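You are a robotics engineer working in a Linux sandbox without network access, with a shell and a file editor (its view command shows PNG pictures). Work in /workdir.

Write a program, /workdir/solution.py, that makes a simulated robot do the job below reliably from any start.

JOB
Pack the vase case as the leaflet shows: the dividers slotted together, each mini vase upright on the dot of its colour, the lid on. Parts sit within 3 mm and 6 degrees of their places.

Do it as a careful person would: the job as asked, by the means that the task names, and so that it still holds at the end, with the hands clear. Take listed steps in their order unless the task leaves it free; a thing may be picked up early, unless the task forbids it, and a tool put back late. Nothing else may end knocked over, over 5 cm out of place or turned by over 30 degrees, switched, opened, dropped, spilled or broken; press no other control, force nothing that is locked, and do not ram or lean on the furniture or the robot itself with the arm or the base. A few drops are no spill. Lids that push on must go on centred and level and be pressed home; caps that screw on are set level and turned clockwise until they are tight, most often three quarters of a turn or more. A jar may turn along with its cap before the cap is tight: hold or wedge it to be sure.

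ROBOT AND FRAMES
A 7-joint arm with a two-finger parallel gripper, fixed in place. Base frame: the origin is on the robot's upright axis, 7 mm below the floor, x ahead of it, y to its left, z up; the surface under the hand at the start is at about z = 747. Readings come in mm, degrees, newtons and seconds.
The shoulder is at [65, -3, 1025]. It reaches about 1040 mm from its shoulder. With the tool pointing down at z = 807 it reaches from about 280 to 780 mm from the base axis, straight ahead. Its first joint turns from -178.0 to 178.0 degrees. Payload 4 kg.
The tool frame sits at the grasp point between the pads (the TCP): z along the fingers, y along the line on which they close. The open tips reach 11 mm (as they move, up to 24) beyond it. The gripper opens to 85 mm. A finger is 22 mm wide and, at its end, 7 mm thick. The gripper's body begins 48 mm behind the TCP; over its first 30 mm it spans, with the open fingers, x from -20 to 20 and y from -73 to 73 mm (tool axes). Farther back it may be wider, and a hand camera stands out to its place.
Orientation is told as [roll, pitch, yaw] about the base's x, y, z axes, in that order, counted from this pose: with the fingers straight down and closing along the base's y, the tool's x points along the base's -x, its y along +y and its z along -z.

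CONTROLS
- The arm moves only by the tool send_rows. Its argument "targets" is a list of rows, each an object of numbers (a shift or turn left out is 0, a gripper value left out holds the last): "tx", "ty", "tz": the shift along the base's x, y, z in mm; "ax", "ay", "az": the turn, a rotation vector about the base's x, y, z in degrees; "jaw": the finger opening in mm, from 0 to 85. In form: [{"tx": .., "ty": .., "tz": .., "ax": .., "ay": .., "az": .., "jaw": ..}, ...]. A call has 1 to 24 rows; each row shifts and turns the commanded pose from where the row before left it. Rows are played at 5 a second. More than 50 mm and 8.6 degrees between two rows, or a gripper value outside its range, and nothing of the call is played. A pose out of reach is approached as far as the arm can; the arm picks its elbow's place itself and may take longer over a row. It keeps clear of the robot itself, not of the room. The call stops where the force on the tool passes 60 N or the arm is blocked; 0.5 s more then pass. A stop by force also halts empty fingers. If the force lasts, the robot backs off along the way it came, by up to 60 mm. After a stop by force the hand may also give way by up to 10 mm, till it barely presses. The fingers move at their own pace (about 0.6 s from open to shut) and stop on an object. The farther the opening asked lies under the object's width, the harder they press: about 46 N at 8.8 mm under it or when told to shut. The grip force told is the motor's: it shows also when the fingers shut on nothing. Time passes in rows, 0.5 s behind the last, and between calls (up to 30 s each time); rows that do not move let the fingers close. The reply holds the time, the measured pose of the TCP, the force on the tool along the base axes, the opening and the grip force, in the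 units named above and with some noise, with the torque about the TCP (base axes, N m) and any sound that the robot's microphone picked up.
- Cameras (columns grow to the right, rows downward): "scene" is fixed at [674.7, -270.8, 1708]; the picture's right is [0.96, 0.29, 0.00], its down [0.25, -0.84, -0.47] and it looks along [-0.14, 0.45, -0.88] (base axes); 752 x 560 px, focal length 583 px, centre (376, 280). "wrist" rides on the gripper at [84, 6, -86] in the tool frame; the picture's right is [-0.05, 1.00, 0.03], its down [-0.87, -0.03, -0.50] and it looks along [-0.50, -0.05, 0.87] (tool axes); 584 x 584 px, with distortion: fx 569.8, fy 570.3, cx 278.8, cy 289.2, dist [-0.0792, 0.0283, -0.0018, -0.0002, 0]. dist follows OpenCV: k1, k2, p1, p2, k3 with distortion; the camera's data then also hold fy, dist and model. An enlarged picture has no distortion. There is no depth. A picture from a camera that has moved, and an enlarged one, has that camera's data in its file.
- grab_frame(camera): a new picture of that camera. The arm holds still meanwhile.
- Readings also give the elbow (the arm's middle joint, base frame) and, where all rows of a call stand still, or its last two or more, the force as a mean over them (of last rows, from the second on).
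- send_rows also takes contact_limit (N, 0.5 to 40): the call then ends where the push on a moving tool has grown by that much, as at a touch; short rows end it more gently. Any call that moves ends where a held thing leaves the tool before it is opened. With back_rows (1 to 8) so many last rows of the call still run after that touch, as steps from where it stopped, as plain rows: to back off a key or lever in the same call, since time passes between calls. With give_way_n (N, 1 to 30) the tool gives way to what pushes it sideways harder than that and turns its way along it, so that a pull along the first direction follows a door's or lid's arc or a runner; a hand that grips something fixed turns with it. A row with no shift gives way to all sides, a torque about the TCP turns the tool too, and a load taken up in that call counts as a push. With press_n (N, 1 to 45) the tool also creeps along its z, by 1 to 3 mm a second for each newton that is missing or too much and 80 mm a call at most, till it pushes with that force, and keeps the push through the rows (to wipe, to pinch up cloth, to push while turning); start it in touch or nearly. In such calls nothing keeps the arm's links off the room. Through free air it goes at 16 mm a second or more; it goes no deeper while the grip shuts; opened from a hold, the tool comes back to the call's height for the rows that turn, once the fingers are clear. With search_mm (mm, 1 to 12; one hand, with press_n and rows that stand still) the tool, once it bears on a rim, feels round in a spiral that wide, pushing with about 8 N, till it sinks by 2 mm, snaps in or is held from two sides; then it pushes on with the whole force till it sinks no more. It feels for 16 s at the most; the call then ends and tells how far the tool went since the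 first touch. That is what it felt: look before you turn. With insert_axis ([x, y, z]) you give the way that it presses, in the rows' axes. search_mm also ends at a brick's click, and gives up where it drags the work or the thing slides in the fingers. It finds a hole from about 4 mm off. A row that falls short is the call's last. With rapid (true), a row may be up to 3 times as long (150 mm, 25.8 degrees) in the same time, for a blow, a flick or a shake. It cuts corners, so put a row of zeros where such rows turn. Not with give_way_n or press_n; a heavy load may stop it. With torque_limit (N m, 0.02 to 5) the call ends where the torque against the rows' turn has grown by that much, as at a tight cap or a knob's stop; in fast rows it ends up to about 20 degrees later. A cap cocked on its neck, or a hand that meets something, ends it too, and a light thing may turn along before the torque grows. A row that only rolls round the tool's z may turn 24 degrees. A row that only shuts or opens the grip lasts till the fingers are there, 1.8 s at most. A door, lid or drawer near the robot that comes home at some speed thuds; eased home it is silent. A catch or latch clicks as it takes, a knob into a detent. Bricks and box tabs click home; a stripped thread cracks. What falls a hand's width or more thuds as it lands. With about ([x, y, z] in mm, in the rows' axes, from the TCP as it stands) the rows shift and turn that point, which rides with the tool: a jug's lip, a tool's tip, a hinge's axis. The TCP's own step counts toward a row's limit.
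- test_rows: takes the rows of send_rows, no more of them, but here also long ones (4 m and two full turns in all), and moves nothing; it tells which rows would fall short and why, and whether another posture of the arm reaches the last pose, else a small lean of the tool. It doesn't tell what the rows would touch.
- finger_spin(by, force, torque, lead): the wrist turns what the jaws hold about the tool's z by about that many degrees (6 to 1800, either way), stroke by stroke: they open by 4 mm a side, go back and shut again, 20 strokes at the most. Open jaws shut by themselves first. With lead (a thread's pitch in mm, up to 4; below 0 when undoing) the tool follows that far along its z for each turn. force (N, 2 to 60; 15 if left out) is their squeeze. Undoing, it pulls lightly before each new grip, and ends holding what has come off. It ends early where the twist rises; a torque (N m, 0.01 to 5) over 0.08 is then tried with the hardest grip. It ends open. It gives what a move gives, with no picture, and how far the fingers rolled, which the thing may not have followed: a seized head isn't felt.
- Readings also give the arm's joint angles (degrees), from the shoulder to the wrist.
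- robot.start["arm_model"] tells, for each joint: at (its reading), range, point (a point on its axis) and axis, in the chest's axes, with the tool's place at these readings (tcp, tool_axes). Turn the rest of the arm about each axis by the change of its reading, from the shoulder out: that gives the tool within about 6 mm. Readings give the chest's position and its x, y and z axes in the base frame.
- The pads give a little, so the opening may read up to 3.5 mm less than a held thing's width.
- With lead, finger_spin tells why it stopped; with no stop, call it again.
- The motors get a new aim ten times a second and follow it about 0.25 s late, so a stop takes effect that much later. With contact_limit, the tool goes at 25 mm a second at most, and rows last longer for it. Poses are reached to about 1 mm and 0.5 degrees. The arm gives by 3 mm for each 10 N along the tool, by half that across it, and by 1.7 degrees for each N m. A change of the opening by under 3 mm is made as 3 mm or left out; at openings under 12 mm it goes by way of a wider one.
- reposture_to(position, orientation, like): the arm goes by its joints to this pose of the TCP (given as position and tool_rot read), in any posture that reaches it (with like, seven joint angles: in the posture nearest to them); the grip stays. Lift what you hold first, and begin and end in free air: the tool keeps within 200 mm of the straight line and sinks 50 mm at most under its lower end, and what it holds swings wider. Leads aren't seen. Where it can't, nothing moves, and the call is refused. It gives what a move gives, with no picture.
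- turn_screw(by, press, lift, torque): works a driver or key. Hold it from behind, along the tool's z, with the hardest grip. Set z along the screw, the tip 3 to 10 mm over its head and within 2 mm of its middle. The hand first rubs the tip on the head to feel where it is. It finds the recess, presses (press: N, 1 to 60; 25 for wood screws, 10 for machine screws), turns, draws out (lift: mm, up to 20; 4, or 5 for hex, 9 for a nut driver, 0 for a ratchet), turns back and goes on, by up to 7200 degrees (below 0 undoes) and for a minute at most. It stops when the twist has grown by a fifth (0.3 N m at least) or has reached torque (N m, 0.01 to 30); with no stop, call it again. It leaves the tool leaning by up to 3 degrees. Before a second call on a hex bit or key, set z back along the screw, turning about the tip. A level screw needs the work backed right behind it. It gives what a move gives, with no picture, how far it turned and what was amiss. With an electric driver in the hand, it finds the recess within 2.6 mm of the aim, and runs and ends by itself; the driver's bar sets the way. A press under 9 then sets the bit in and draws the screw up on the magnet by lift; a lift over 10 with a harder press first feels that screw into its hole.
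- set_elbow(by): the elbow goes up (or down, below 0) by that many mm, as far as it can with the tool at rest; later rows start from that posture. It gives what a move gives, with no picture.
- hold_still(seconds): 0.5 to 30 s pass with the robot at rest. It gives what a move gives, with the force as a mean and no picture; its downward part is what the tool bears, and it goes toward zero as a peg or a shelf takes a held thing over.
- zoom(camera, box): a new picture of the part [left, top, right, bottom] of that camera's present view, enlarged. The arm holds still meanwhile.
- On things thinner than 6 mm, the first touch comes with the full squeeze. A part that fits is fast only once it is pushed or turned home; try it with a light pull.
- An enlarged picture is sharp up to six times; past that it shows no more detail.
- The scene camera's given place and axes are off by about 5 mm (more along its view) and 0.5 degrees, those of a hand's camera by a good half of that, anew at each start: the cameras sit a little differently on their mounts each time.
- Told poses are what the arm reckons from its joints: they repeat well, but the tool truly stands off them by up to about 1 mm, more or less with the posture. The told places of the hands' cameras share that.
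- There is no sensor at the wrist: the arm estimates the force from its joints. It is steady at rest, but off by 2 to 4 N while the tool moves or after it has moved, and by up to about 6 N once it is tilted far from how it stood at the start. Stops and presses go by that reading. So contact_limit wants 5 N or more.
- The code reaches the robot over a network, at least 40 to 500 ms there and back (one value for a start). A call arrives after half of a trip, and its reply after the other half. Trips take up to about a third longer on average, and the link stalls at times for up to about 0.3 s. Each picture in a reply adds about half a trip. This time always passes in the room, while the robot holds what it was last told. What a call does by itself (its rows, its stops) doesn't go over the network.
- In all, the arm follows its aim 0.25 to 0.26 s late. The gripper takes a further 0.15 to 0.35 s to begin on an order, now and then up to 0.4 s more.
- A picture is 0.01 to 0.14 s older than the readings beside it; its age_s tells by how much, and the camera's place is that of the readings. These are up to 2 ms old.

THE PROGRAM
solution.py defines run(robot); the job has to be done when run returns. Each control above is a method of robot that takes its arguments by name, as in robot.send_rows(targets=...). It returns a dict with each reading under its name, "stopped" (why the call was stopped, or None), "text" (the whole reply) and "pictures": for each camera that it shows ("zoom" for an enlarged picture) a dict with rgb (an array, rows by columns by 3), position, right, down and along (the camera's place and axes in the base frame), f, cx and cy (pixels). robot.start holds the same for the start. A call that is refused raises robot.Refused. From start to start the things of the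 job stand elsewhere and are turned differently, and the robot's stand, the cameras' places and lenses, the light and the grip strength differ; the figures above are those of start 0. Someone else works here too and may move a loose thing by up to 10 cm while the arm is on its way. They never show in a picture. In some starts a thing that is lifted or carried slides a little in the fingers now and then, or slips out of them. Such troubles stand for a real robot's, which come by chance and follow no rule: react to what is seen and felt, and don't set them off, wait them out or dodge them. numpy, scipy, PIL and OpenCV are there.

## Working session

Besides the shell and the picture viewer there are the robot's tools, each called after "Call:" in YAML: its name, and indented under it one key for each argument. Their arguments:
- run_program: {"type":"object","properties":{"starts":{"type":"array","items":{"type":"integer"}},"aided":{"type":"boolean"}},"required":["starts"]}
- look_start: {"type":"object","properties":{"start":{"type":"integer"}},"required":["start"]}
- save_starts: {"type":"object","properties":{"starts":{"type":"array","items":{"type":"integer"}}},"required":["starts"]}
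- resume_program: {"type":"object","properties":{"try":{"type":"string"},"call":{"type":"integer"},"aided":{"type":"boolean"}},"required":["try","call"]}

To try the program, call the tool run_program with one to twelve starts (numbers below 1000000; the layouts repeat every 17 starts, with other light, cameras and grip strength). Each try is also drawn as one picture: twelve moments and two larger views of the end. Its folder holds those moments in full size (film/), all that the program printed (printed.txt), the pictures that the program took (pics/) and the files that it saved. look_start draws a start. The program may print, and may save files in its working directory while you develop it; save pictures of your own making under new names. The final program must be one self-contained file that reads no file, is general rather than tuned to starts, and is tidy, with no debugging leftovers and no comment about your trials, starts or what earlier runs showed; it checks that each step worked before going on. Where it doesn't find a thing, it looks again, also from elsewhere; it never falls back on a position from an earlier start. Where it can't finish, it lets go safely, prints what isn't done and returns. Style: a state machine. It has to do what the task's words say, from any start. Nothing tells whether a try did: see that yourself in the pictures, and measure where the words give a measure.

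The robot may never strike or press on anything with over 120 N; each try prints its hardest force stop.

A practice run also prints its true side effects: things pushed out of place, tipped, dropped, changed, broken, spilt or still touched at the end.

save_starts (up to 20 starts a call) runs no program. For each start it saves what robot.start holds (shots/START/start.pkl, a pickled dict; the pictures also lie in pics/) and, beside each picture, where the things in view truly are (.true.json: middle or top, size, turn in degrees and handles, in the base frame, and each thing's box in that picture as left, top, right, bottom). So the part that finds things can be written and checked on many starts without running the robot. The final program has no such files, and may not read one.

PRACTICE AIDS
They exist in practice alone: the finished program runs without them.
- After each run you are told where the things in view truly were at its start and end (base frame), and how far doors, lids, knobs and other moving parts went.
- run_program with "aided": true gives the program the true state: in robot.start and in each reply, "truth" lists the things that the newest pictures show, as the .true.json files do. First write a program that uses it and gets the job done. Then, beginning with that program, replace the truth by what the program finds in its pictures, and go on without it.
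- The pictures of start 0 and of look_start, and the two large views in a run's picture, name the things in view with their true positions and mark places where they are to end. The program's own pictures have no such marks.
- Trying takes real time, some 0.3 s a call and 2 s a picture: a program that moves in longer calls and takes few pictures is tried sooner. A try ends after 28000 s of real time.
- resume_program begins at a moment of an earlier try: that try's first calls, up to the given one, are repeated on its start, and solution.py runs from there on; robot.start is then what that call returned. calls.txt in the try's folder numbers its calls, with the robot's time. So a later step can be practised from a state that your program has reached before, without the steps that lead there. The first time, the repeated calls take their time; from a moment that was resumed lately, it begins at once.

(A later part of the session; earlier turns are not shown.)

```bash
cd /workdir && ls; ls runs 2>/dev/null | tail -5; cat dev/tr.sh dev/seg.sh; cat dev/t34.py; cat dev/rp.py; cat dev/raw.py; cat dev/res.py
```

```text
dev
pics
runs
shots
solution.py
src
start0
v
040_start173
040_start174
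040_start175
040_start176
040_start177
#!/bin/bash
# tr.sh run [from] [n]
sed -n "/^   #${2:-1} /,\$p" /workdir/runs/$1/log.txt | awk '/^[A-Z]+ /{st=$1} /TROUBLE|^      study.*False|^  plan/{print} /^  = / && st=="FIND"{print}' | sed 's/  */ /g; s/\[ /[/g; s/ \]/]/g; s/the //g; s/ divider//; s/ short//; s/TROUBLE //; s/\([0-9]\)\.[0-9]*/\1/g; s/arm did not arrive: //' | cut -c1-95 | head -${3:-40}
#!/bin/bash
# seg.sh run from to
sed -n "/^   #$2 /,/^   #$3 /p" /workdir/runs/$1/log.txt | grep -v "fit settled" | sed 's/  */ /g; s/send_rows //; s/lim=None //; s/ t=[0-9.]*//; s/, / /g; s/stopped in row/STOP/; s/the force on the tool changed.*/force/' | cut -c1-${4:-150}
"""replay a study: t34.py run npacked name firstcall [firstcall..]"""
from t31 import *
for n0 in sys.argv[4:]:
    R,P,W,V=load(sys.argv[1],int(sys.argv[2]),int(n0)); v=[p for p in W.parts if sys.argv[3] in p.name][0]; v.missing=True
    t=max((t for t in V[-1].truth if (v.name.split()*2)[-2] in t['name']),key=lambda t:t['tilt']); t0=time.time(); near=np.array([*t['centre'][:2],W.level+20])
    S=v.sightings_in_space(V,W,near); print(t['centre'],t['tilt'],f'{time.time()-t0:.0f}s',[(round(float(s.support),2),int(s.merit),round(lean_of(s.pose)),round(norm(v.shape.centre(s.pose)-t['centre']))) for s in sorted(S,key=lambda s:-s.merit)[:5]])
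from tv import *
import re,os
class Run:
    def __init__(s,d):
        s.d=d=sorted(glob.glob(f'/workdir/runs/{d}'))[-1]; s.start,s.calls=pickle.load(open(d+'/calls.pkl','rb'))
        fs=[f for f in sorted(glob.glob(d+'/pics/*.png'),key=lambda f:int(os.path.basename(f).split('_')[0])) if '/000_' not in f]
        s.pics=[i+1 for i,c in enumerate(s.calls) if c[0] in('grab_frame','zoom')]; s.files=dict(zip(s.pics,fs[-len(s.pics):]))
        s.log=open(d+'/log.txt').read(); m=re.findall(r'CAL \[(.*?)\] \[(.*?)\] \[(.*?)\].*?float64\((.*?)\)',s.log)
        s.C=displacement(np.array((m[-1][0]+' '+m[-1][1]).split(),float)) if m else np.eye(4); s.k=float(m[-1][3]) if m else 1.; s.level=float(m[-1][2].split()[2]) if m else 756.
        p=dict(s.start['pictures']['wrist'],rgb=np.zeros((584,584,3),np.uint8)); s.mount=inverse(s.tool(s.start))@View(p).told
        s.fits=pickle.load(open(d+'/fits.pkl','rb')) if os.path.exists(d+'/fits.pkl') else []
    def tool(s,r):
        P=shift(r['position']); P[:3,:3]=Rotation.from_euler('xyz',r['tool_rot'],degrees=True).as_matrix()@DOWN[:3,:3]; return P
    def pic(s,n):
        (c,p),=s.calls[n-1][2]['pictures'].items(); return c,dict(p,rgb=cv2.imread(s.files[n])[...,::-1].copy())
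    def view(s,n):
        c,p=s.pic(n); v=View(p,s.C if c=='wrist' else np.eye(4)); r=s.calls[n-1][2]; v.truth=r.get('truth'); r=next((c[2] for c in s.calls[:n][::-1] if 'gripper_width' in c[2]),s.start); v.tool=v.told@inverse(s.mount) if c=='wrist' else s.tool(r)
        v.hand=[(h,v.tool) for h in hand_solids(r['gripper_width'])[:6]]; return v
    def shape(s,name):
        k=s.k
        return case_shape(k) if name=='case' else lid_shape(k) if name=='lid' else vase_shape(k,name.split()[0]) if 'vase' in name else Divider(name,k,None,'short' in name).shape
    def show(s,sel,out='/workdir/v/a.jpg',cols=4,size=380):
        ims=[]
        for f in s.fits:
            if sel(f):
                v=s.view(f['n']); sh=s.shape(f['name']); m=Match([v],sh,f['pose'],1,[]); im=crop(v,Sighting(f['pose'],0,0,0,m),size=size)
                cv2.putText(im,f"#{f['n']} {f['who']} {f['sup']:.2f}",(4,14),0,.5,(0,255,255),1); ims.append(im)
        if out: mont(ims,out,cols)
        return ims
def tname(t):
    n=t['name']; return 'case' if n=='vase case' else 'lid' if 'lid' in n else n.replace(' mini','') if ('mini' in n or 'divider' in n) else None
def truth_things(R,v,cache={}):
    out=[]
    for t in v.truth:
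        n=tname(t)
        if n and t['tilt']<5:
            if (R.d,n) not in cache: cache[R.d,n]=R.shape(n)
            sh=cache[R.d,n]; out.append((n,sh,shift(t['centre'])@turn(Z*t['yaw'])@shift(-sh.middle)))
    return out
def mkpart(R,name):
    k=R.k; return Case(k) if name=='case' else Lid(k,None) if name=='lid' else Vase(name.split()[0],k,None) if 'vase' in name else Divider(name,k,None,'short' in name)
def runs(pat): return [Run(os.path.basename(d)) for p in pat.split() for d in sorted(glob.glob(f'/workdir/runs/{p}*'))]
"""raw.py size cols run:n,n run:n"""
from rp import *
import sys
ims=[]
for a in sys.argv[3:]:
    r,ns=a.split(':'); R=Run(r)
    for n in ns.split(','):
        n=min(p for p in R.pics if p>=int(n)); im=cv2.imread(R.files[n]); cv2.putText(im,f"{r.split('start')[-1]}:{n}",(4,24),0,.8,(0,255,255),2); ims.append(im)
mont(ims,'/workdir/v/a.jpg',int(sys.argv[2]),int(sys.argv[1]))
"""res.py RUN NPACKED [LAST]: appends a dev preamble that restores the calibration; stops once LAST parts are packed"""
import sys,re,glob,os
os.system('/workdir/dev/build.sh')
d=glob.glob('/workdir/runs/'+sys.argv[1])[0]; m=re.findall(r'CAL \[(.*?)\] \[(.*?)\] \[(.*?)\].*?float64\((.*?)\)',open(d+'/log.txt').read())[-1]
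six=[float(x) for x in (m[0]+' '+m[1]).split()]; p=[float(x) for x in m[2].split()]; k=float(m[3]); N=int(sys.argv[2]); LAST=int(sys.argv[3]) if len(sys.argv)>3 else N+1
open('/workdir/solution.py','a').write(f'''

class Packer(Packer):
    def __init__(s, robot):
        robot.start = dict(robot.start, pictures=robot.grab_frame(camera="wrist")["pictures"])
        super().__init__(robot); s.correction = displacement(np.array({six})); s.world.level = {p[2]}; s.world.case = Case({k})
        log("CAL [{m[0]}] [{m[1]}] [{m[2]}] float64({k})")
        s.arm.jaw = s.arm.opening; s.arm.move(s.arm.drawn_in(shift(Z * 60) @ s.arm.aim)); s.arm.set_jaw(0); s.arm.set_jaw(0); s.arm.set_jaw(85)
    def calibrate(s):
        W = s.world; v = s.inspect(W.case); W.unpack_kit(v, W.case.pose, {k}); W.find_board(s.overview); W.find_stands(s.overview)
        for p in W.parts[:{N}]: W.put(p, W.seat_of(p)); p.packed = True
        if {N} == 2 and not W.measure_seated(v, W.parts[1]):
            a, b = W.parts[1:3]; a.seat, b.seat = b.seat, a.seat; W.put(a, W.seat_of(a))
        W.case.fill([p for p in W.parts if p.packed and isinstance(p, Vase)]); s.take_stock()
        p = W.parts[{N}]; s.setbacks[p] = 1
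        if p.missing:
            T = [t for t in s.robot.grab_frame(camera="scene")["truth"] if (p.name.split() + [""])[-3 if p.name != "lid" else 0] in t["name"]]
            if T: p.pose = shift(max(T, key=lambda t: t["tilt"])["centre"])
        return State.CHOOSE
    def choose(s):
        return State.DONE if sum(p.packed for p in s.world.parts) >= {LAST} else super().choose()
''')
```

Call:
run_program:
  starts: [173,258,215]
  aided: true

```text
start 173: the program ran to its end; ended at 1030 s after 575 calls; force stops 0; side effects: none; picture: runs/044_start173/film.png
truly, at the start (base frame, mm): vase case middle [435.0, 126.0, 764.0], turned 135.0 degrees; long divider middle [640.0, 266.0, 763.0], turned 130.0 degrees; short divider middle [486.0, 382.0, 763.0], turned 129.0 degrees; short divider middle [534.0, 395.0, 763.0], turned 131.0 degrees; red mini vase middle [733.0, 63.0, 775.0], turned 172.0 degrees; orange mini vase middle [695.0, -4.0, 775.0], turned -107.0 degrees; yellow mini vase middle [504.0, 33.0, 775.0], turned 5.0 degrees; green mini vase middle [835.0, 15.0, 775.0], turned -124.0 degrees; blue mini vase middle [691.0, -190.0, 775.0], turned -99.0 degrees; purple mini vase middle [750.0, 156.0, 775.0], turned -41.0 degrees; clear case lid middle [347.0, 369.0, 779.0], turned -4.0 degrees; blue project board middle [569.0, 180.0, 748.0], turned -51.0 degrees
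truly, at the end (base frame, mm): vase case middle [436.0, 125.0, 764.0], turned 135.0 degrees; long divider middle [436.0, 125.0, 768.0], turned 135.0 degrees; short divider middle [454.0, 108.0, 768.0], turned 45.0 degrees; short divider middle [419.0, 142.0, 768.0], turned -135.0 degrees; red mini vase middle [454.0, 73.0, 781.0], turned 135.0 degrees; orange mini vase middle [419.0, 107.0, 781.0], turned -45.0 degrees; yellow mini vase middle [384.0, 143.0, 781.0], turned 45.0 degrees; green mini vase middle [488.0, 107.0, 781.0], turned -135.0 degrees; blue mini vase middle [452.0, 142.0, 781.0], turned -46.0 degrees; purple mini vase middle [417.0, 177.0, 781.0], turned -45.0 degrees; clear case lid middle [437.0, 125.0, 802.0], turned -45.0 degrees; blue project board middle [569.0, 180.0, 748.0], turned -51.0 degrees

start 258: the program ran to its end; ended at 881 s after 569 calls; force stops 0; side effects: none; picture: runs/044_start258/film.png
truly, at the start (base frame, mm): vase case middle [435.0, 125.0, 764.0], turned 135.0 degrees; long divider middle [640.0, 265.0, 763.0], turned 130.0 degrees; short divider middle [487.0, 382.0, 763.0], turned 129.0 degrees; short divider middle [535.0, 395.0, 763.0], turned 131.0 degrees; red mini vase middle [733.0, 62.0, 775.0], turned 172.0 degrees; orange mini vase middle [695.0, -4.0, 775.0], turned -107.0 degrees; yellow mini vase middle [504.0, 33.0, 775.0], turned 5.0 degrees; green mini vase middle [835.0, 14.0, 775.0], turned -124.0 degrees; blue mini vase middle [691.0, -190.0, 775.0], turned -99.0 degrees; purple mini vase middle [750.0, 156.0, 775.0], turned -41.0 degrees; clear case lid middle [347.0, 369.0, 779.0], turned -4.0 degrees; blue project board middle [569.0, 180.0, 748.0], turned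 -51.0 degrees
truly, at the end (base frame, mm): vase case middle [436.0, 125.0, 764.0], turned 134.0 degrees; long divider middle [435.0, 125.0, 768.0], turned 134.0 degrees; short divider middle [418.0, 143.0, 768.0], turned 45.0 degrees; short divider middle [453.0, 108.0, 768.0], turned -136.0 degrees; red mini vase middle [453.0, 73.0, 781.0], turned 134.0 degrees; orange mini vase middle [418.0, 107.0, 781.0], turned -45.0 degrees; yellow mini vase middle [384.0, 143.0, 781.0], turned 44.0 degrees; green mini vase middle [487.0, 109.0, 781.0], turned -45.0 degrees; blue mini vase middle [454.0, 142.0, 781.0], turned 45.0 degrees; purple mini vase middle [419.0, 178.0, 781.0], turned -46.0 degrees; clear case lid middle [436.0, 125.0, 802.0], turned -46.0 degrees; blue project board middle [569.0, 180.0, 748.0], turned -51.0 degrees

start 215: the program ran to its end; ended at 772 s after 501 calls; force stops 0; side effects: none; picture: runs/044_start215/film.png
truly, at the start (base frame, mm): vase case middle [487.0, 191.0, 768.0], turned 39.0 degrees; long divider middle [609.0, 300.0, 766.0], turned 129.0 degrees; short divider middle [446.0, 417.0, 766.0], turned 131.0 degrees; short divider middle [495.0, 454.0, 766.0], turned 127.0 degrees; red mini vase middle [838.0, 19.0, 778.0], turned -12.0 degrees; orange mini vase middle [801.0, 118.0, 778.0], turned -17.0 degrees; yellow mini vase middle [565.0, 53.0, 778.0], turned -19.0 degrees; green mini vase middle [735.0, -62.0, 778.0], turned -156.0 degrees; blue mini vase middle [700.0, 218.0, 778.0], turned -84.0 degrees; purple mini vase middle [627.0, 19.0, 778.0], turned 93.0 degrees; clear case lid middle [266.0, 422.0, 782.0], turned 131.0 degrees; blue project board middle [537.0, 241.0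, 752.0], turned -51.0 degrees
truly, at the end (base frame, mm): vase case middle [489.0, 193.0, 768.0], turned 39.0 degrees; long divider middle [489.0, 193.0, 772.0], turned -141.0 degrees; short divider middle [471.0, 178.0, 772.0], turned -51.0 degrees; short divider middle [507.0, 208.0, 772.0], turned -51.0 degrees; red mini vase middle [436.0, 181.0, 784.0], turned -51.0 degrees; orange mini vase middle [473.0, 212.0, 784.0], turned -50.0 degrees; yellow mini vase middle [511.0, 242.0, 784.0], turned -51.0 degrees; green mini vase middle [467.0, 142.0, 784.0], turned -51.0 degrees; blue mini vase middle [504.0, 174.0, 784.0], turned -140.0 degrees; purple mini vase middle [541.0, 204.0, 784.0], turned -141.0 degrees; clear case lid middle [488.0, 193.0, 804.0], turned 39.0 degrees; blue project board middle [537.0, 241.0, 752.0], turned -51.0 degrees; vase case leaflet middle [729.0, 473.0, 876.0], turned -44.0 degrees
```

```bash
cd /workdir && python dev/summ.py 044; dev/tr.sh 040_start171 30 14; dev/seg.sh 040_start171 105 140 170
```

```text
044_start173 lid   #553 seat:lid does not go down
044_start215 lid   #176 grasp:orange is no longer where it was; #478 seat:lid does not go down
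044_start258 lid   
 plan [12 -0 38] pitch 0 w 2 bank 4 True [608 268 755]
 #41 carry: DROP long 11/16
 #51 check: long does not sit right
 study long False 0
 study long False 0
 study long False 0
 study long False 0
 = long [606 268 754] ERR [-2 -2 -13] yaw 2 lean 0/11
 plan [12 -0 38] pitch 0 w 2 bank 0 True [606 268 754]
 = first [537 508 749] ERR [1 -0 -0] yaw 0 lean 0/0
 plan [25 -0 38] pitch 0 w 2 bank 0 True [608 242 755]
 #138 carry: DROP first 1/19
 = first [537 508 749] ERR [0 0 -0] yaw -0 lean 0/0
 plan [-25 0 38] pitch 0 w 2 bank 0 True [608 242 755]
 #105 n=8 p=[632.9 258.7 829.5] r=[0.1 0.1 -89.6] F=[-0.6 0.8 -0.4] w=2.0 59.0N 
 #106 pic 40
 fit refit_held white sup 0.53 shown 0.40 n 77 d [ 0. -0.55 0. ] [-0. -0. -0.07]
 load long est [ 0. 0.55 -0. ] [-0. 0. 0.07] sup 0.53 true [ 3.75 -1.27 -13.35] 11 /0.2 
 confirm case sup 0.94 shown 0.37 d [ 0.4 -0.5 0.1] [-0. 0. 0.]
 follow case sup 0.94 shown 0.37 d [ 0.4 -0.5 0.1] [-0. 0. 0.]
 gauge 3.2 red
 #107 n=8 p=[607.7 276.7 829.6] r=[0.0 0.1 -89.6] F=[0.4 0.5 -0.1] w=2.0 57.9N 
 #108 n=1 p=[607.7 276.8 829.6] r=[0.0 0.1 -89.6] F=[0.1 0.4 -0.8] w=2.0 58.3N 
 #109 n=1 p=[607.7 276.8 829.6] r=[0.0 0.1 -89.6] F=[0.1 0.4 -0.8] w=2.0 58.1N 
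 #110 n=1 p=[607.8 276.8 829.7] r=[0.0 0.1 -89.6] F=[0.1 0.4 -0.8] w=2.0 58.3N 
 #111 pic 41
 fit refit_held white sup 0.81 shown 0.42 n 80 d [ 0. -0.18 -0. ] [ 0. 0. -0.03]
 load long est [ 3.2 0.73 -0. ] [-0. 0. 0.1] sup 0.81 true [ 3.72 -0.69 -13.48] 11 /0.1 
 confirm case sup 0.79 shown 0.48 d [0.2 0. 0.1] [ 0. -0. -0.1]
 follow case sup 0.79 shown 0.48 d [0.2 0. 0.1] [ 0. -0. -0.1]
 = long divider [608.46 267.52 790.91] ERR [ 1.44 -0.5 -13.48] yaw 0.2 lean 0.1/11
 = case [608.27 268.45 749.24] ERR [ 1.27 0.45 -0.18] yaw 0.2 lean 0.0/0
SEAT long divider cpu 93
 #112 n=3 p=[607.9 276.8 824.4] r=[0.0 0.1 -89.6] F=[-0.3 0.2 -0.4] w=2.0 58.3N 
 #113 n=22 lim=6.0 p=[607.5 277.0 794.6] r=[0.0 0.0 -89.6] F=[-0.3 0.6 0.9] w=2.0 58.8N 
 #114 pic 42
 fit refit_held white sup 0.79 shown 0.35 n 68 d [ 0. -0.01 0. ] [ 0. 0. -0.01]
 load long est [ 3.2 0.74 -0. ] [-0. 0. 0.11] sup 0.79 true [ 4.39 -0.5 -12.72] 11 /0.1 
 confirm case sup 1.00 shown 0.27 d [ 0.2 0. -0.1] [-0. -0. 0.1]
 follow case sup 1.00 shown 0.27 d [ 0.2 0. -0.1] [-0. -0. 0.1]
 #115 n=12 lim=8.0 p=[608.2 277.2 793.8] r=[0.1 -0.4 -89.9] F=[-0.3 0.6 1.2] w=2.0 58.0N STOP 9: force
 seated [-0.48 -0.76 0.09] [-0.1 0.39 -0.29]
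RELEASE long divider cpu 93
 #116 n=1 p=[607.6 277.2 794.4] r=[0.1 0.0 -89.8] F=[-0.1 1.6 1.1] w=2.0 57.6N 
 #117 n=1 p=[607.6 277.2 794.4] r=[0.1 0.0 -89.8] F=[-0.4 1.6 0.3] w=7.9 0.0N 
 #118 n=7 p=[607.6 277.2 844.5] r=[0.2 0.0 -89.8] F=[-1.0 0.9 -0.4] w=7.9 0.1N 
CHECK long divider cpu 93
 #119 n=12 p=[641.1 279.3 1004.5] r=[-1.9 4.1 -149.9] F=[-0.3 1.5 -0.3] w=7.9 0.1N 
 #120 n=1 p=[641.0 279.2 1004.4] r=[-1.9 4.1 -149.9] F=[-0.2 1.5 -0.3] w=85.1 0.0N 
 #121 pic 43
 follow case sup 0.92 shown 0.99 d [-0.8 0.4 -0.2] [ 0. -0. -0.]
 sits long OFF 0.93 [-0. 4.1 0. ] [-0. 0. 3.2]
 #122 n=13 p=[608.7 302.8 1004.5] r=[-1.5 3.8 -80.2] F=[-0.3 -0.3 -0.6] w=85.1 0.1N 
 #123 pic 44
 follow case sup 0.93 shown 1.00 d [-0.2 -0.4 0.3] [-0.1 0.1 -0. ]
 sits long ok 0.87 [-0. -0.5 0. ] [ 0. -0. -0.6]
 = long divider [608.78 267.64 755.35] ERR [ 1.78 -0.34 -13.03] yaw -0.3 lean 0.1/10
 = case [608.24 267.64 749.31] ERR [ 1.24 -0.35 -0.12] yaw 0.2 lean 0.1/0
CHOOSE long divider cpu 94
FIND first short divider cpu 94
 #124 n=10 p=[543.3 505.7 928.3] r=[-1.5 6.9 -128.1] F=[-1.8 -0.6 -0.5] w=85.1 0.0N 
 #125 pic 45
 follow first sup 0.97 shown 1.00 d [-2.2 0.6 -0.1] [ 0. -0. 0.1]
 #126 reposture_to n=0 p=[543.1 505.5 928.2] r=[-1.5 6.9 -128.1] F=[-1.0 0.0 -0.3] w=85.1 0.0N 
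 = first short divider [537.15 508.61 749.18] ERR [ 1.15 -0.38 -0.21] yaw 0.3 lean 0.0/0
GRASP first short divider cpu 94
 #127 n=16 p=[555.5 492.5 837.1] r=[0.2 0.1 138.4] F=[-1.4 1.5 -0.8] w=13.2 0.1N 
 #128 pic 46
 confirm first sup 1.00 shown 1.00 d [-0.4 -0.4 0.1] [0. 0. 0.]
 follow first sup 1.00 shown 1.00 d [-0.4 -0.4 0.1] [0. 0. 0.]
 #129 n=1 p=[554.5 491.6 832.6] r=[0.2 0.1 138.5] F=[-0.8 2.1 -1.2] w=13.2 0.1N 
 #130 n=15 lim=6.0 p=[554.8 492.0 787.7] r=[0.2 0.1 138.5] F=[-0.8 1.6 -1.0] w=13.2 0.0N 
 #131 n=1 p=[554.8 491.9 787.8] r=[-0.2 -0.2 138.5] F=[-0.8 1.4 -0.6] w=2.0 58.2N 
 #132 n=1 p=[554.8 491.9 787.6] r=[-0.2 -0.2 138.5] F=[-0.8 1.4 -0.6] w=2.0 57.9N 
 #133 n=1 p=[554.8 491.9 787.7] r=[-0.2 -0.2 138.5] F=[-0.9 1.4 -0.6] w=2.0 57.9N 
 #134 n=1 p=[554.8 491.9 787.7] r=[-0.2 -0.2 138.5] F=[-0.8 1.4 -0.6] w=2.0 58.0N 
 #135 n=4 p=[554.9 491.5 812.0] r=[-0.2 -0.2 138.4] F=[-0.9 1.1 -0.4] w=2.0 57.3N 
 plan [25. -0. 38.54] pitch 0 w 2.0 bank 0.0 True [608.35 242.45 755.38]
CARRY first short divider cpu 96
 #136 n=3 p=[554.7 491.4 865.0] r=[0.0 0.0 138.4] F=[-0.9 0.3 -1.3] w=12.8 0.1N 
 #137 n=1 p=[554.9 491.3 865.6] r=[0.0 0.0 138.4] F=[-1.4 0.2 -1.0] w=12.8 0.0N 
 #138 n=1 p=[554.9 491.2 865.5] r=[0.0 0.0 138.4] F=[-1.4 0.2 -1.1] w=0.0 51.7N 
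DROP first short divider 138 [536.21 507.8 826.96]
 TROUBLE #138 carry: DROP first short divider 1/19
 = first short divider [536.53 508.56 749.24] ERR [ 0.53 -0.44 -0.15] yaw 0.3 lean 0.0/0
 = case [608.24 267.64 749.31] ERR [ 1.24 -0.35 -0.12] yaw 0.2 lean 0.1/0
RECOVER first short divider cpu 96
 #139 n=1 p=[554.9 491.3 865.5] r=[0.0 0.0 138.4] F=[-1.4 0.2 -1.1] w=0.0 51.8N 
 #140 n=1 p=[554.9 491.2 865.5] r=[0.0 0.0 138.4] F=[-1.4 0.2 -1.1] w=7.9 0.1N 
```

```bash
cd /workdir && cat src/d_vision.py
```

```text
# ------------------------------------------------------------------ vision

HUES = {"red": (-22, 12), "orange": (17, 35), "yellow": (41, 66),
        "green": (85, 165), "blue": (195, 230), "purple": (250, 325), "handle": (12, 33)}

GAMMA = 1.4  # with this contrast a blurred edge stays in its place

# How far a fit may stray from its guess: shifts (mm), then turns (degrees).
FLAT_ON_BOARD = np.array([50, 50, 0.5, 0.15, 0.15, 50.0])
ABOUT_LEVEL = np.array([50, 50, 4, 1, 1, 50.0])
ANY_WAY = np.array([50, 50, 4, 10, 10, 50.0])
ANYHOW = np.full(6, 50.0)
UNSURE = np.array([50, 50, 50, 3, 3, 50.0])


class View:
    """A picture without distortion, and the place that it was taken from."""

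    def __init__(self, picture, correction=np.eye(4)):
        self.told = shift(picture["position"])
        axes = np.column_stack([picture["right"], picture["down"], picture["along"]])
        self.told[:3, :3] = Rotation.from_matrix(axes).as_matrix()
        self.pose = self.told @ correction
        self.f = picture["f"]
        self.centre = np.array([picture["cx"], picture["cy"]]) - 0.5
        self.hand = []  # (solid, pose) of whatever rides in front of the lens
        rgb = picture["rgb"]
        self.size = np.array(rgb.shape[1::-1])
        if "dist" in picture:
            lens = np.array([[self.f, 0, self.centre[0]], [0, picture["fy"], self.centre[1]], [0, 0, 1]])
            ideal = lens.copy()
            ideal[1, 1] = self.f
            maps = cv2.initUndistortRectifyMap(lens, np.asarray(picture["dist"], float), None, ideal,
                                               self.size.tolist(), cv2.CV_32FC1)
            rgb = cv2.remap(rgb, *maps, cv2.INTER_CUBIC, borderMode=cv2.BORDER_REPLICATE)
        self.rgb = cv2.GaussianBlur(rgb.astype(np.float32) / 255, (0, 0), 0.7)
        self.hsv = cv2.cvtColor(self.rgb, cv2.COLOR_RGB2HSV)
        self.paints = {}

    @property
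    def eye(self):
        return place_of(self.pose)

    def project(self, points):
        """Pixels of points, and the pixels per mm there."""
        local = (points - self.eye) @ self.pose[:3, :3]
        density = self.f / np.maximum(local[..., 2:], 1.0)
        return local[..., :2] * density + self.centre, density[..., 0]

    def rays(self, pixels):
        flat = (pixels - self.centre) / self.f
        return flat @ self.pose[:3, :2].T + self.pose[:3, 2]

    def on_level(self, pixels, z):
        rays = self.rays(pixels)
        return self.eye + rays * (z - self.eye[2]) / np.minimum(rays[..., 2:], -1e-3)

    def frames(self, pixels, margin=4):
        return ((pixels > margin) & (pixels < self.size - 1 - margin)).all(axis=-1)

    def shows(self, points, blockers=()):
        """Which points are in the picture and behind neither the hand nor a blocker."""
        shown = self.frames(self.project(points)[0])
        if not shown.any():
            return shown
        middle = points[shown].mean(axis=0)
        spread = norm(points[shown] - middle, axis=1).max()
        for solid, pose in [*self.hand, *blockers]:
            aside = norm(np.cross(apply(pose, solid.middle) - self.eye, unit(middle - self.eye)))
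            if aside < solid.radius + spread:
                back = inverse(pose)
                shown[shown] = ~solid.hides(apply(back, self.eye), apply(back, points[shown]), margin=1.0, depth=0.99)
        return shown

    def lines(self):
        """The ends of the straight edges."""
        found = cv2.createLineSegmentDetector().detect((self.rgb.min(axis=2) * 255).astype(np.uint8))[0]
        return np.zeros((1, 2, 2)) if found is None else found.reshape(-1, 2, 2)

    def white_lines(self):
        """The lines that have white on one side."""
        across = unit(self.lines[:, 1] - self.lines[:, 0])[:, ::-1] * [1, -1]
        beside = self.lines.mean(axis=1, keepdims=True) + across[:, None] * np.array([[-2], [-1], [1], [2]])
        return self.lines[sample(self.paint("white"), beside).max(axis=1) > 0.85]

    def paint(self, name):
        """A picture of how much each pixel looks like the named material."""
        if name not in self.paints:
            self.paints[name] = self.mix_paint(name).astype(np.float32)
        return self.paints[name]

    def mix_paint(self, name):
        hue, saturation, value = self.hsv.transpose(2, 0, 1)
        if name in HUES:
            low, high = HUES[name]
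            beyond = np.abs(wrap(hue - (low + high) / 2)) - (high - low) / 2
            return np.clip(1 - beyond / 6, 0, 1) * saturation * np.clip(value / 0.12, 0, 1)
        if name == "dot":
            return np.maximum(saturation, 1.6 * sum(self.paint(colour) for colour in ("green", "blue", "purple")))
        if name == "white":
            return (1 - saturation) * np.clip((value - 0.1) / 0.3, 0, 1) + 0.25 * value
        if name == "wood":
            return np.clip((self.rgb[..., 0] - self.rgb[..., 2]) / 0.04, 0, 1) * np.clip((0.7 - saturation) / 0.1, 0, 1)
        if name == "band":
            return cv2.cvtColor(self.rgb, cv2.COLOR_RGB2Lab)[..., 1] / 40
        if name == "haze":
            return 2.5 * self.rgb.min(axis=2)
        return {"dark": -0.3, "light": 0.5}[name] * np.log(value + 0.05)


def sample(image, pixels):
    pixels = np.asarray(pixels, np.float32)
    return cv2.remap(image, pixels[..., 0], pixels[..., 1], cv2.INTER_LINEAR, borderMode=cv2.BORDER_REPLICATE)


def edges_near(view, shape, pose, span, shown):
    """For the shown samples of a shape: the plane of sight through the likeliest edge, its weight, and mm per pixel."""
    points, owners = shape.points[shown], shape.owners[shown]
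    pixels, density = view.project(apply(pose, points))
    along = unit(view.project(apply(pose, points + 0.1 * shape.tangents[shown]))[0] - pixels)
    outward = view.project(apply(pose, points + 0.1 * shape.outward[shown]))[0] - pixels
    across = along[:, ::-1] * [1, -1]
    across *= np.where((across * outward).sum(axis=1, keepdims=True) < 0, -1, 1)
    reach = np.clip(span * density, 2.5, 60)[:, None]
    steps = np.arange(-math.ceil(reach.max()) - 3, math.ceil(reach.max()) + 4)
    lines = pixels[:, None] + across[:, None] * steps[:, None]

    colours = sum(sample(view.rgb, lines + k * along[:, None]) for k in (-1, 1)) / 2 + 0.01
    change = norm(colours[:, 3:-1] ** GAMMA - colours[:, 1:-3] ** GAMMA, axis=2)
    before, here, after = change[:, :-2], change[:, 1:-1], change[:, 2:]
    contrast = norm(np.sqrt(colours[:, 4:-2]) - np.sqrt(colours[:, 2:-4]), axis=2)
    score = (here >= before) * (here > after) * np.clip((contrast - 0.012) / (contrast + 0.03), 0, 1)
    for number, group in enumerate(shape.groups):
        own = owners == number
        if group.paint and own.any():
            paint = sample(view.paint(group.paint), lines[own])
            inner = np.maximum(paint[:, :-6], paint[:, 1:-5])
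            outer = np.minimum(paint[:, 6:], paint[:, 5:-1])
            fall = inner * (1 - 0.6 * outer) if group.paint == "wood" else (inner - outer - 0.02) / 0.12
            score[own] *= np.clip(fall, 0, 1)
    steps = steps[3:-3]
    best = (score * np.clip(1 - 0.6 * (steps / reach) ** 2, 0, 1)).argmax(axis=1)
    pick = np.arange(len(best)), best
    bend = np.maximum(2 * here[pick] - before[pick] - after[pick], 1e-6)
    offsets = steps[best] + np.clip((after[pick] - before[pick]) / (2 * bend), -0.5, 0.5)
    found = pixels + across * offsets[:, None]
    return unit(np.cross(view.rays(found), view.rays(found + along))), score[pick], 1 / density


class Match:
    """The edges in some views that lie within `span` mm of a shape's expected outline."""

    def __init__(self, views, shape, pose, span, blockers):
        outlines = [shape.outline(apply(inverse(pose), view.eye)) for view in views]
        shown = [outline[view.shows(apply(pose, shape.points[outline]), blockers)] for view, outline in zip(views, outlines)]
        source = np.repeat(range(len(views)), list(map(len, shown)))
        self.possible = sum(map(len, outlines))
        self.points, self.owners = shape.points[np.concatenate(shown)], shape.owners[np.concatenate(shown)]
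        self.eyes = np.array([view.eye for view in views])[source]
        self.planes, self.weights, self.grain = np.zeros((len(source), 3)), np.zeros(len(source)), np.ones(len(source))
        for number in set(source):
            own = source == number
            self.planes[own], self.weights[own], self.grain[own] = edges_near(views[number], shape, pose, span, shown[number])

    def misses(self, pose):
        """How far each model point is from the plane of sight through its edge."""
        return ((apply(pose, self.points) - self.eyes) * self.planes).sum(axis=1)

    def hits(self, pose, slack=0.45):
        return (self.weights > 0.12) & (np.abs(self.misses(pose)) < slack + 0.8 * self.grain)


@dataclass
class Sighting:
    pose: np.ndarray
    support: float  # share of the expected edges that were found
    shown: float  # share of the outline that was in view
    merit: float  # found edges less missing ones
    match: Match

    @property
    def error(self):
        """From 0, where strong edges lie all along the outline, to 1."""
        closeness = np.clip(1 - (self.match.misses(self.pose) / (0.5 + self.match.grain)) ** 2, 0, 1)
        return 1 - (np.sqrt(self.match.weights) * closeness).sum() / (len(closeness) + 3)


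def best_of(sightings):
    return min(sightings, key=lambda sighting: sighting.error)


def fit(views, shape, guess, freedom, span, blockers=(), axes=np.eye(4)):
    """Moves the shape from the guess onto the views' edges. `freedom` counts along `axes`."""
    centre = shape.centre(guess)
    frame = shift(centre) @ attitude_of(axes)
    local = inverse(frame) @ guess
    stiffness = np.diag(1 / freedom ** 2)
    offset, pose = np.zeros(6), guess
    spans = [span * 0.62 ** k for k in range(8) if span * 0.62 ** k > 1.5] + [1.2, 1.0]
    for span in spans:
        match = Match(views, shape, pose, span, blockers)
        for softness in (0.6, 0.4, 0.25):
            misses = match.misses(pose)
            weights = match.weights / (1 + (misses / np.maximum(softness * span, 0.6 * match.grain)) ** 2) ** 2
            planes = match.planes @ frame[:3, :3]
            levers = apply(turn(offset[3:]) @ local, match.points)
            slopes = np.hstack([planes, np.radians(np.cross(levers, planes))])
            step = np.linalg.solve((slopes.T * weights) @ slopes + stiffness,
                                   -(slopes.T * weights) @ misses - stiffness @ offset)
            offset = np.r_[offset[:3] + step[:3], turn_of(turn(step[3:]) @ turn(offset[3:]))]
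            pose = frame @ displacement(offset) @ local
    hits = match.hits(pose)
    return Sighting(pose, hits.sum() / max(len(hits), 12), len(hits) / max(match.possible, 1),
                    hits.sum() - (~hits).sum(), match)


def recognise(views, shape, guesses, freedom, span, blockers=(), tries=4):
    """Fits the most promising of many guesses; the best sighting comes first."""
    def promise(guess):
        match = Match(views, shape, guess, span, blockers)
        return (match.weights * (1 - 0.5 * np.abs(match.misses(guess)) / span) - 0.25).sum()

    if len(guesses) > tries:
        guesses = sorted(guesses, key=promise, reverse=True)[:tries]
    return sorted((fit(views, shape, guess, freedom, span, blockers) for guess in guesses), key=lambda s: -s.merit)


def space_lines(first, second, least=15.0):
    """The ends of all stretches in space on which a line of one view may be a line of the other."""
    a, b = (view.rays(view.lines[norm(view.lines[:, 1] - view.lines[:, 0], axis=1) > 1.5 * least]) for view in (first, second))
    i, j = np.indices((len(a), len(b))).reshape(2, -1)
    planes_a, planes_b = unit(np.cross(a[i, 0], a[i, 1])), unit(np.cross(b[j, 0], b[j, 1]))

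    def cut(view, rays, other, planes):
        rates = np.einsum("nek,nk->ne", rays, planes)
        return view.eye + rays * ((planes @ (other.eye - view.eye))[:, None] / np.where(rates == 0, 1e-12, rates))[..., None]

    ends = np.concatenate([cut(first, a[i], second, planes_b), cut(second, b[j], first, planes_a)], axis=1)
    way = np.cross(planes_a, planes_b)
    order = np.einsum("nek,nk->ne", ends, way).argsort(axis=1)
    ends = np.take_along_axis(ends, order[..., None], axis=1)
    shared = (order[:, 0] // 2 != order[:, 1] // 2) & (norm(ends[:, 2] - ends[:, 1], axis=1) > least)
    return ends[shared & (norm(way, axis=1) > 0.2), 1:3]


def on_lines(view, ends):
    """Which stretches in space run along a line of the view."""
    start, way = view.lines[:, 0], view.lines[:, 1] - view.lines[:, 0]
    offsets = view.project(ends)[0][:, :, None] - start
    aside = abs((offsets * unit(way[:, ::-1] * [1, -1])).sum(axis=3)).max(axis=1)
    along = np.clip((offsets * unit(way)).sum(axis=3), 0, norm(way, axis=1))
    return ((aside < 3) & (abs(along[:, 1] - along[:, 0]) > 15)).any(axis=1)


def spots(view, paint, z, radius, count):
    """Where, at height z, the view shows round patches of a paint; the clearest first."""
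    step = 3.0
    corners = view.on_level(box((0, view.size[0]), (0, view.size[1]), (0,))[:, :2], z)
    low, high = (np.clip(extreme(corners, axis=0), view.eye - 500, view.eye + 500) for extreme in (np.min, np.max))
    grid = np.stack(np.meshgrid(np.arange(low[0], high[0] + step, step), np.arange(low[1], high[1] + step, step), z),
                    axis=-1)[:, :, 0]
    pixels = view.project(grid)[0]
    framed = view.frames(pixels).astype(np.float32)
    strength = sample(view.paint(paint), pixels) ** 2 * framed

    def mean(reach):
        return cv2.GaussianBlur(strength, (0, 0), reach / step) / (cv2.GaussianBlur(framed, (0, 0), reach / step) + 1e-3)

    contrast = (mean(0.6 * radius) - 1.2 * mean(1.6 * radius)) * framed
    peaks = (contrast == ndimage.maximum_filter(contrast, round(2 * radius / step))) & (contrast > 0.012)
    return grid[peaks][np.argsort(-contrast[peaks])][:count]


def lumps(views, paint, middle, radius):
    """Where, near a point, all views show lumps of a paint; the clearest first."""
    step = 5.0
    across, up = np.arange(-150, 151, step), np.arange(-40, 91, step)
    grid = middle + np.stack(np.meshgrid(across, across, up), axis=-1)
    pixels = [view.project(grid.reshape(len(across), -1, 3))[0] for view in views]
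    seen = np.sort([sample(view.paint(paint), at) * view.frames(at) for view, at in zip(views, pixels)], axis=0)
    strength = (seen[:2] ** 2).sum(axis=0).reshape(grid.shape[:3])
    near, far = (ndimage.gaussian_filter(strength, reach * radius / step) for reach in (0.6, np.array([1.6, 1.6, 0.6])))
    contrast = near - 1.2 * far
    peaks = (contrast == ndimage.maximum_filter(contrast, round(2 * radius / step))) & (contrast > 0)
    return grid[peaks][np.argsort(-contrast[peaks])]
```

```bash
cd /workdir && dev/seg.sh 040_start171 41 104 130 | grep -v "^ #[0-9]* n=" | head -70; cd dev; python raw.py 400 4 040_start171:46,53,55,57,59,93,111,123
```

```text
DROP long divider 41 [607.68 268.07 827.04]
 TROUBLE #41 carry: DROP long divider 11/16
 = long divider [686.75 376.45 749.21] ERR [ 0.74 -0.56 -0.18] yaw -0.6 lean 0.1/0
 = case [608.11 268.12 749.25] ERR [ 1.05 0.13 -0.18] yaw 0.3 lean 0.2/0
RECOVER long divider cpu 23
CHECK long divider cpu 23
 #47 pic 16
 follow case sup 0.92 shown 1.00 d [-0.1 0.4 -0.1] [ 0.2 -0.1 -0. ]
 sits long ok 0.94 [0. 1.9 0. ] [-0. 0. -4.1]
 #49 pic 17
 follow case sup 0.93 shown 1.00 d [-0.3 -0.5 0.1] [-0.1 0.1 0. ]
 sits long OFF 0.91 [ 0. -3.3 0. ] [ 0. -0. -8.5]
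 #51 pic 18
 follow case sup 0.90 shown 0.98 d [ 0.6 -0.1 -0.3] [-0. -0.1 0.1]
 sits long ok 0.93 [-0. 1.5 0. ] [-0. -0. -4.5]
 TROUBLE #51 check: the long divider does not sit right
 = long divider [606.71 268.25 754.98] ERR [ -2.3 -2.76 -13.41] yaw 2.8 lean 0.0/11
 = case [608.24 268.26 748.94] ERR [ 1.22 0.26 -0.49] yaw 0.3 lean 0.0/0
RECOVER long divider cpu 24
CHOOSE long divider cpu 24
FIND long divider cpu 24
 #56 pic 19
 review long sup 0.51 shown 0.94 d [-2.1 0.9 -0. ] [0. 0. 0.4]
 follow case sup 0.94 shown 0.98 d [-0.5 0.5 0.1] [ 0.1 -0. -0.1]
 #58 pic 20
 #60 pic 21
 #62 pic 22
 follow yellow sup 0.00 shown 0.00 d [0. 0.1 0.1] [-0. -0. 0.]
 follow yellow sup 0.00 shown 0.00 d [0. 0. 0.1] [-0. -0. 0.]
 follow yellow sup 1.00 shown 1.00 d [-0.2 0.1 -0. ] [ 0. -0. -0.1]
 follow orange sup 0.00 shown 0.00 d [-0.1 0.1 0.1] [0. 0. 0.]
 follow orange sup 0.00 shown 0.00 d [-0. 0.1 0.1] [0. 0. 0.]
 follow orange sup 1.00 shown 1.00 d [-0.2 -0. 0. ] [0. 0. 0.5]
 follow red sup 0.00 shown 0.00 d [-0. 0. -0.] [0. 0. 0.]
 follow red sup 0.95 shown 1.00 d [1.3 0.2 0.6] [-0.1 0.2 0.5]
 follow purple sup 0.00 shown 0.00 d [-0.1 0.1 0.1] [-0. 0. -0.]
 follow purple sup 0.00 shown 0.00 d [-0. 0. 0.1] [-0. 0. -0.]
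 follow purple sup 0.97 shown 1.00 d [-0.9 0. -0. ] [ 0. 0. -0.]
 follow blue sup 0.00 shown 0.00 d [ 0. -0. 0.] [-0. 0. -0.]
 follow blue sup 0.98 shown 1.00 d [-1.7 -0.4 4.8] [-0.4 0.7 -0.5]
 follow green sup 0.00 shown 0.00 d [-0. 0. 0.] [-0. 0. -0.]
 follow green sup 0.99 shown 0.48 d [ 0.5 0.1 -0. ] [-0. 0. -0.4]
 follow lid sup 0.63 shown 1.00 d [ 0.4 -0. -0. ] [-0. 0. -0.]
 follow first sup 0.99 shown 1.00 d [-0.9 0.5 0. ] [-0. 0. 0.]
 follow second sup 0.60 shown 1.00 d [-5.2 2.5 -0. ] [-0. -0. 0.]
 follow second sup 0.99 shown 0.94 d [-10.3 3.6 0. ] [ 0.1 -0. -0.1]
 #64 pic 23
 #66 pic 24
 #68 pic 25
 #70 pic 26
 fit discover_in_space white sup 0.35 shown 0.96 n 727 d [-0.86 -0.19 2.14] [0.66 2.93 0.44]
 study long divider False 0.85
 #72 pic 27
 #74 pic 28
 #76 pic 29
 #78 pic 30
 fit discover_in_space white sup 0.18 shown 0.24 n 180 d [21.2 19.66 15.57] [-4.16 -1.53 2.69]
 study long divider False 0.80
 #80 pic 31
 #82 pic 32
 #84 pic 33
 #86 pic 34
 fit discover_in_space white sup 0.48 shown 0.96 n 732 d [ 4.63 -2.64 10.74] [ 0.25 -7.53 -2.12]
 study long divider False 0.86
 #88 pic 35
 #90 pic 36
 #92 pic 37
 #94 pic 38
 fit discover_in_space white sup 0.00 shown 0.00 n 0 d [0. 0. 0.] [-0. 0. -0.]
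 study long divider False 0.31
```

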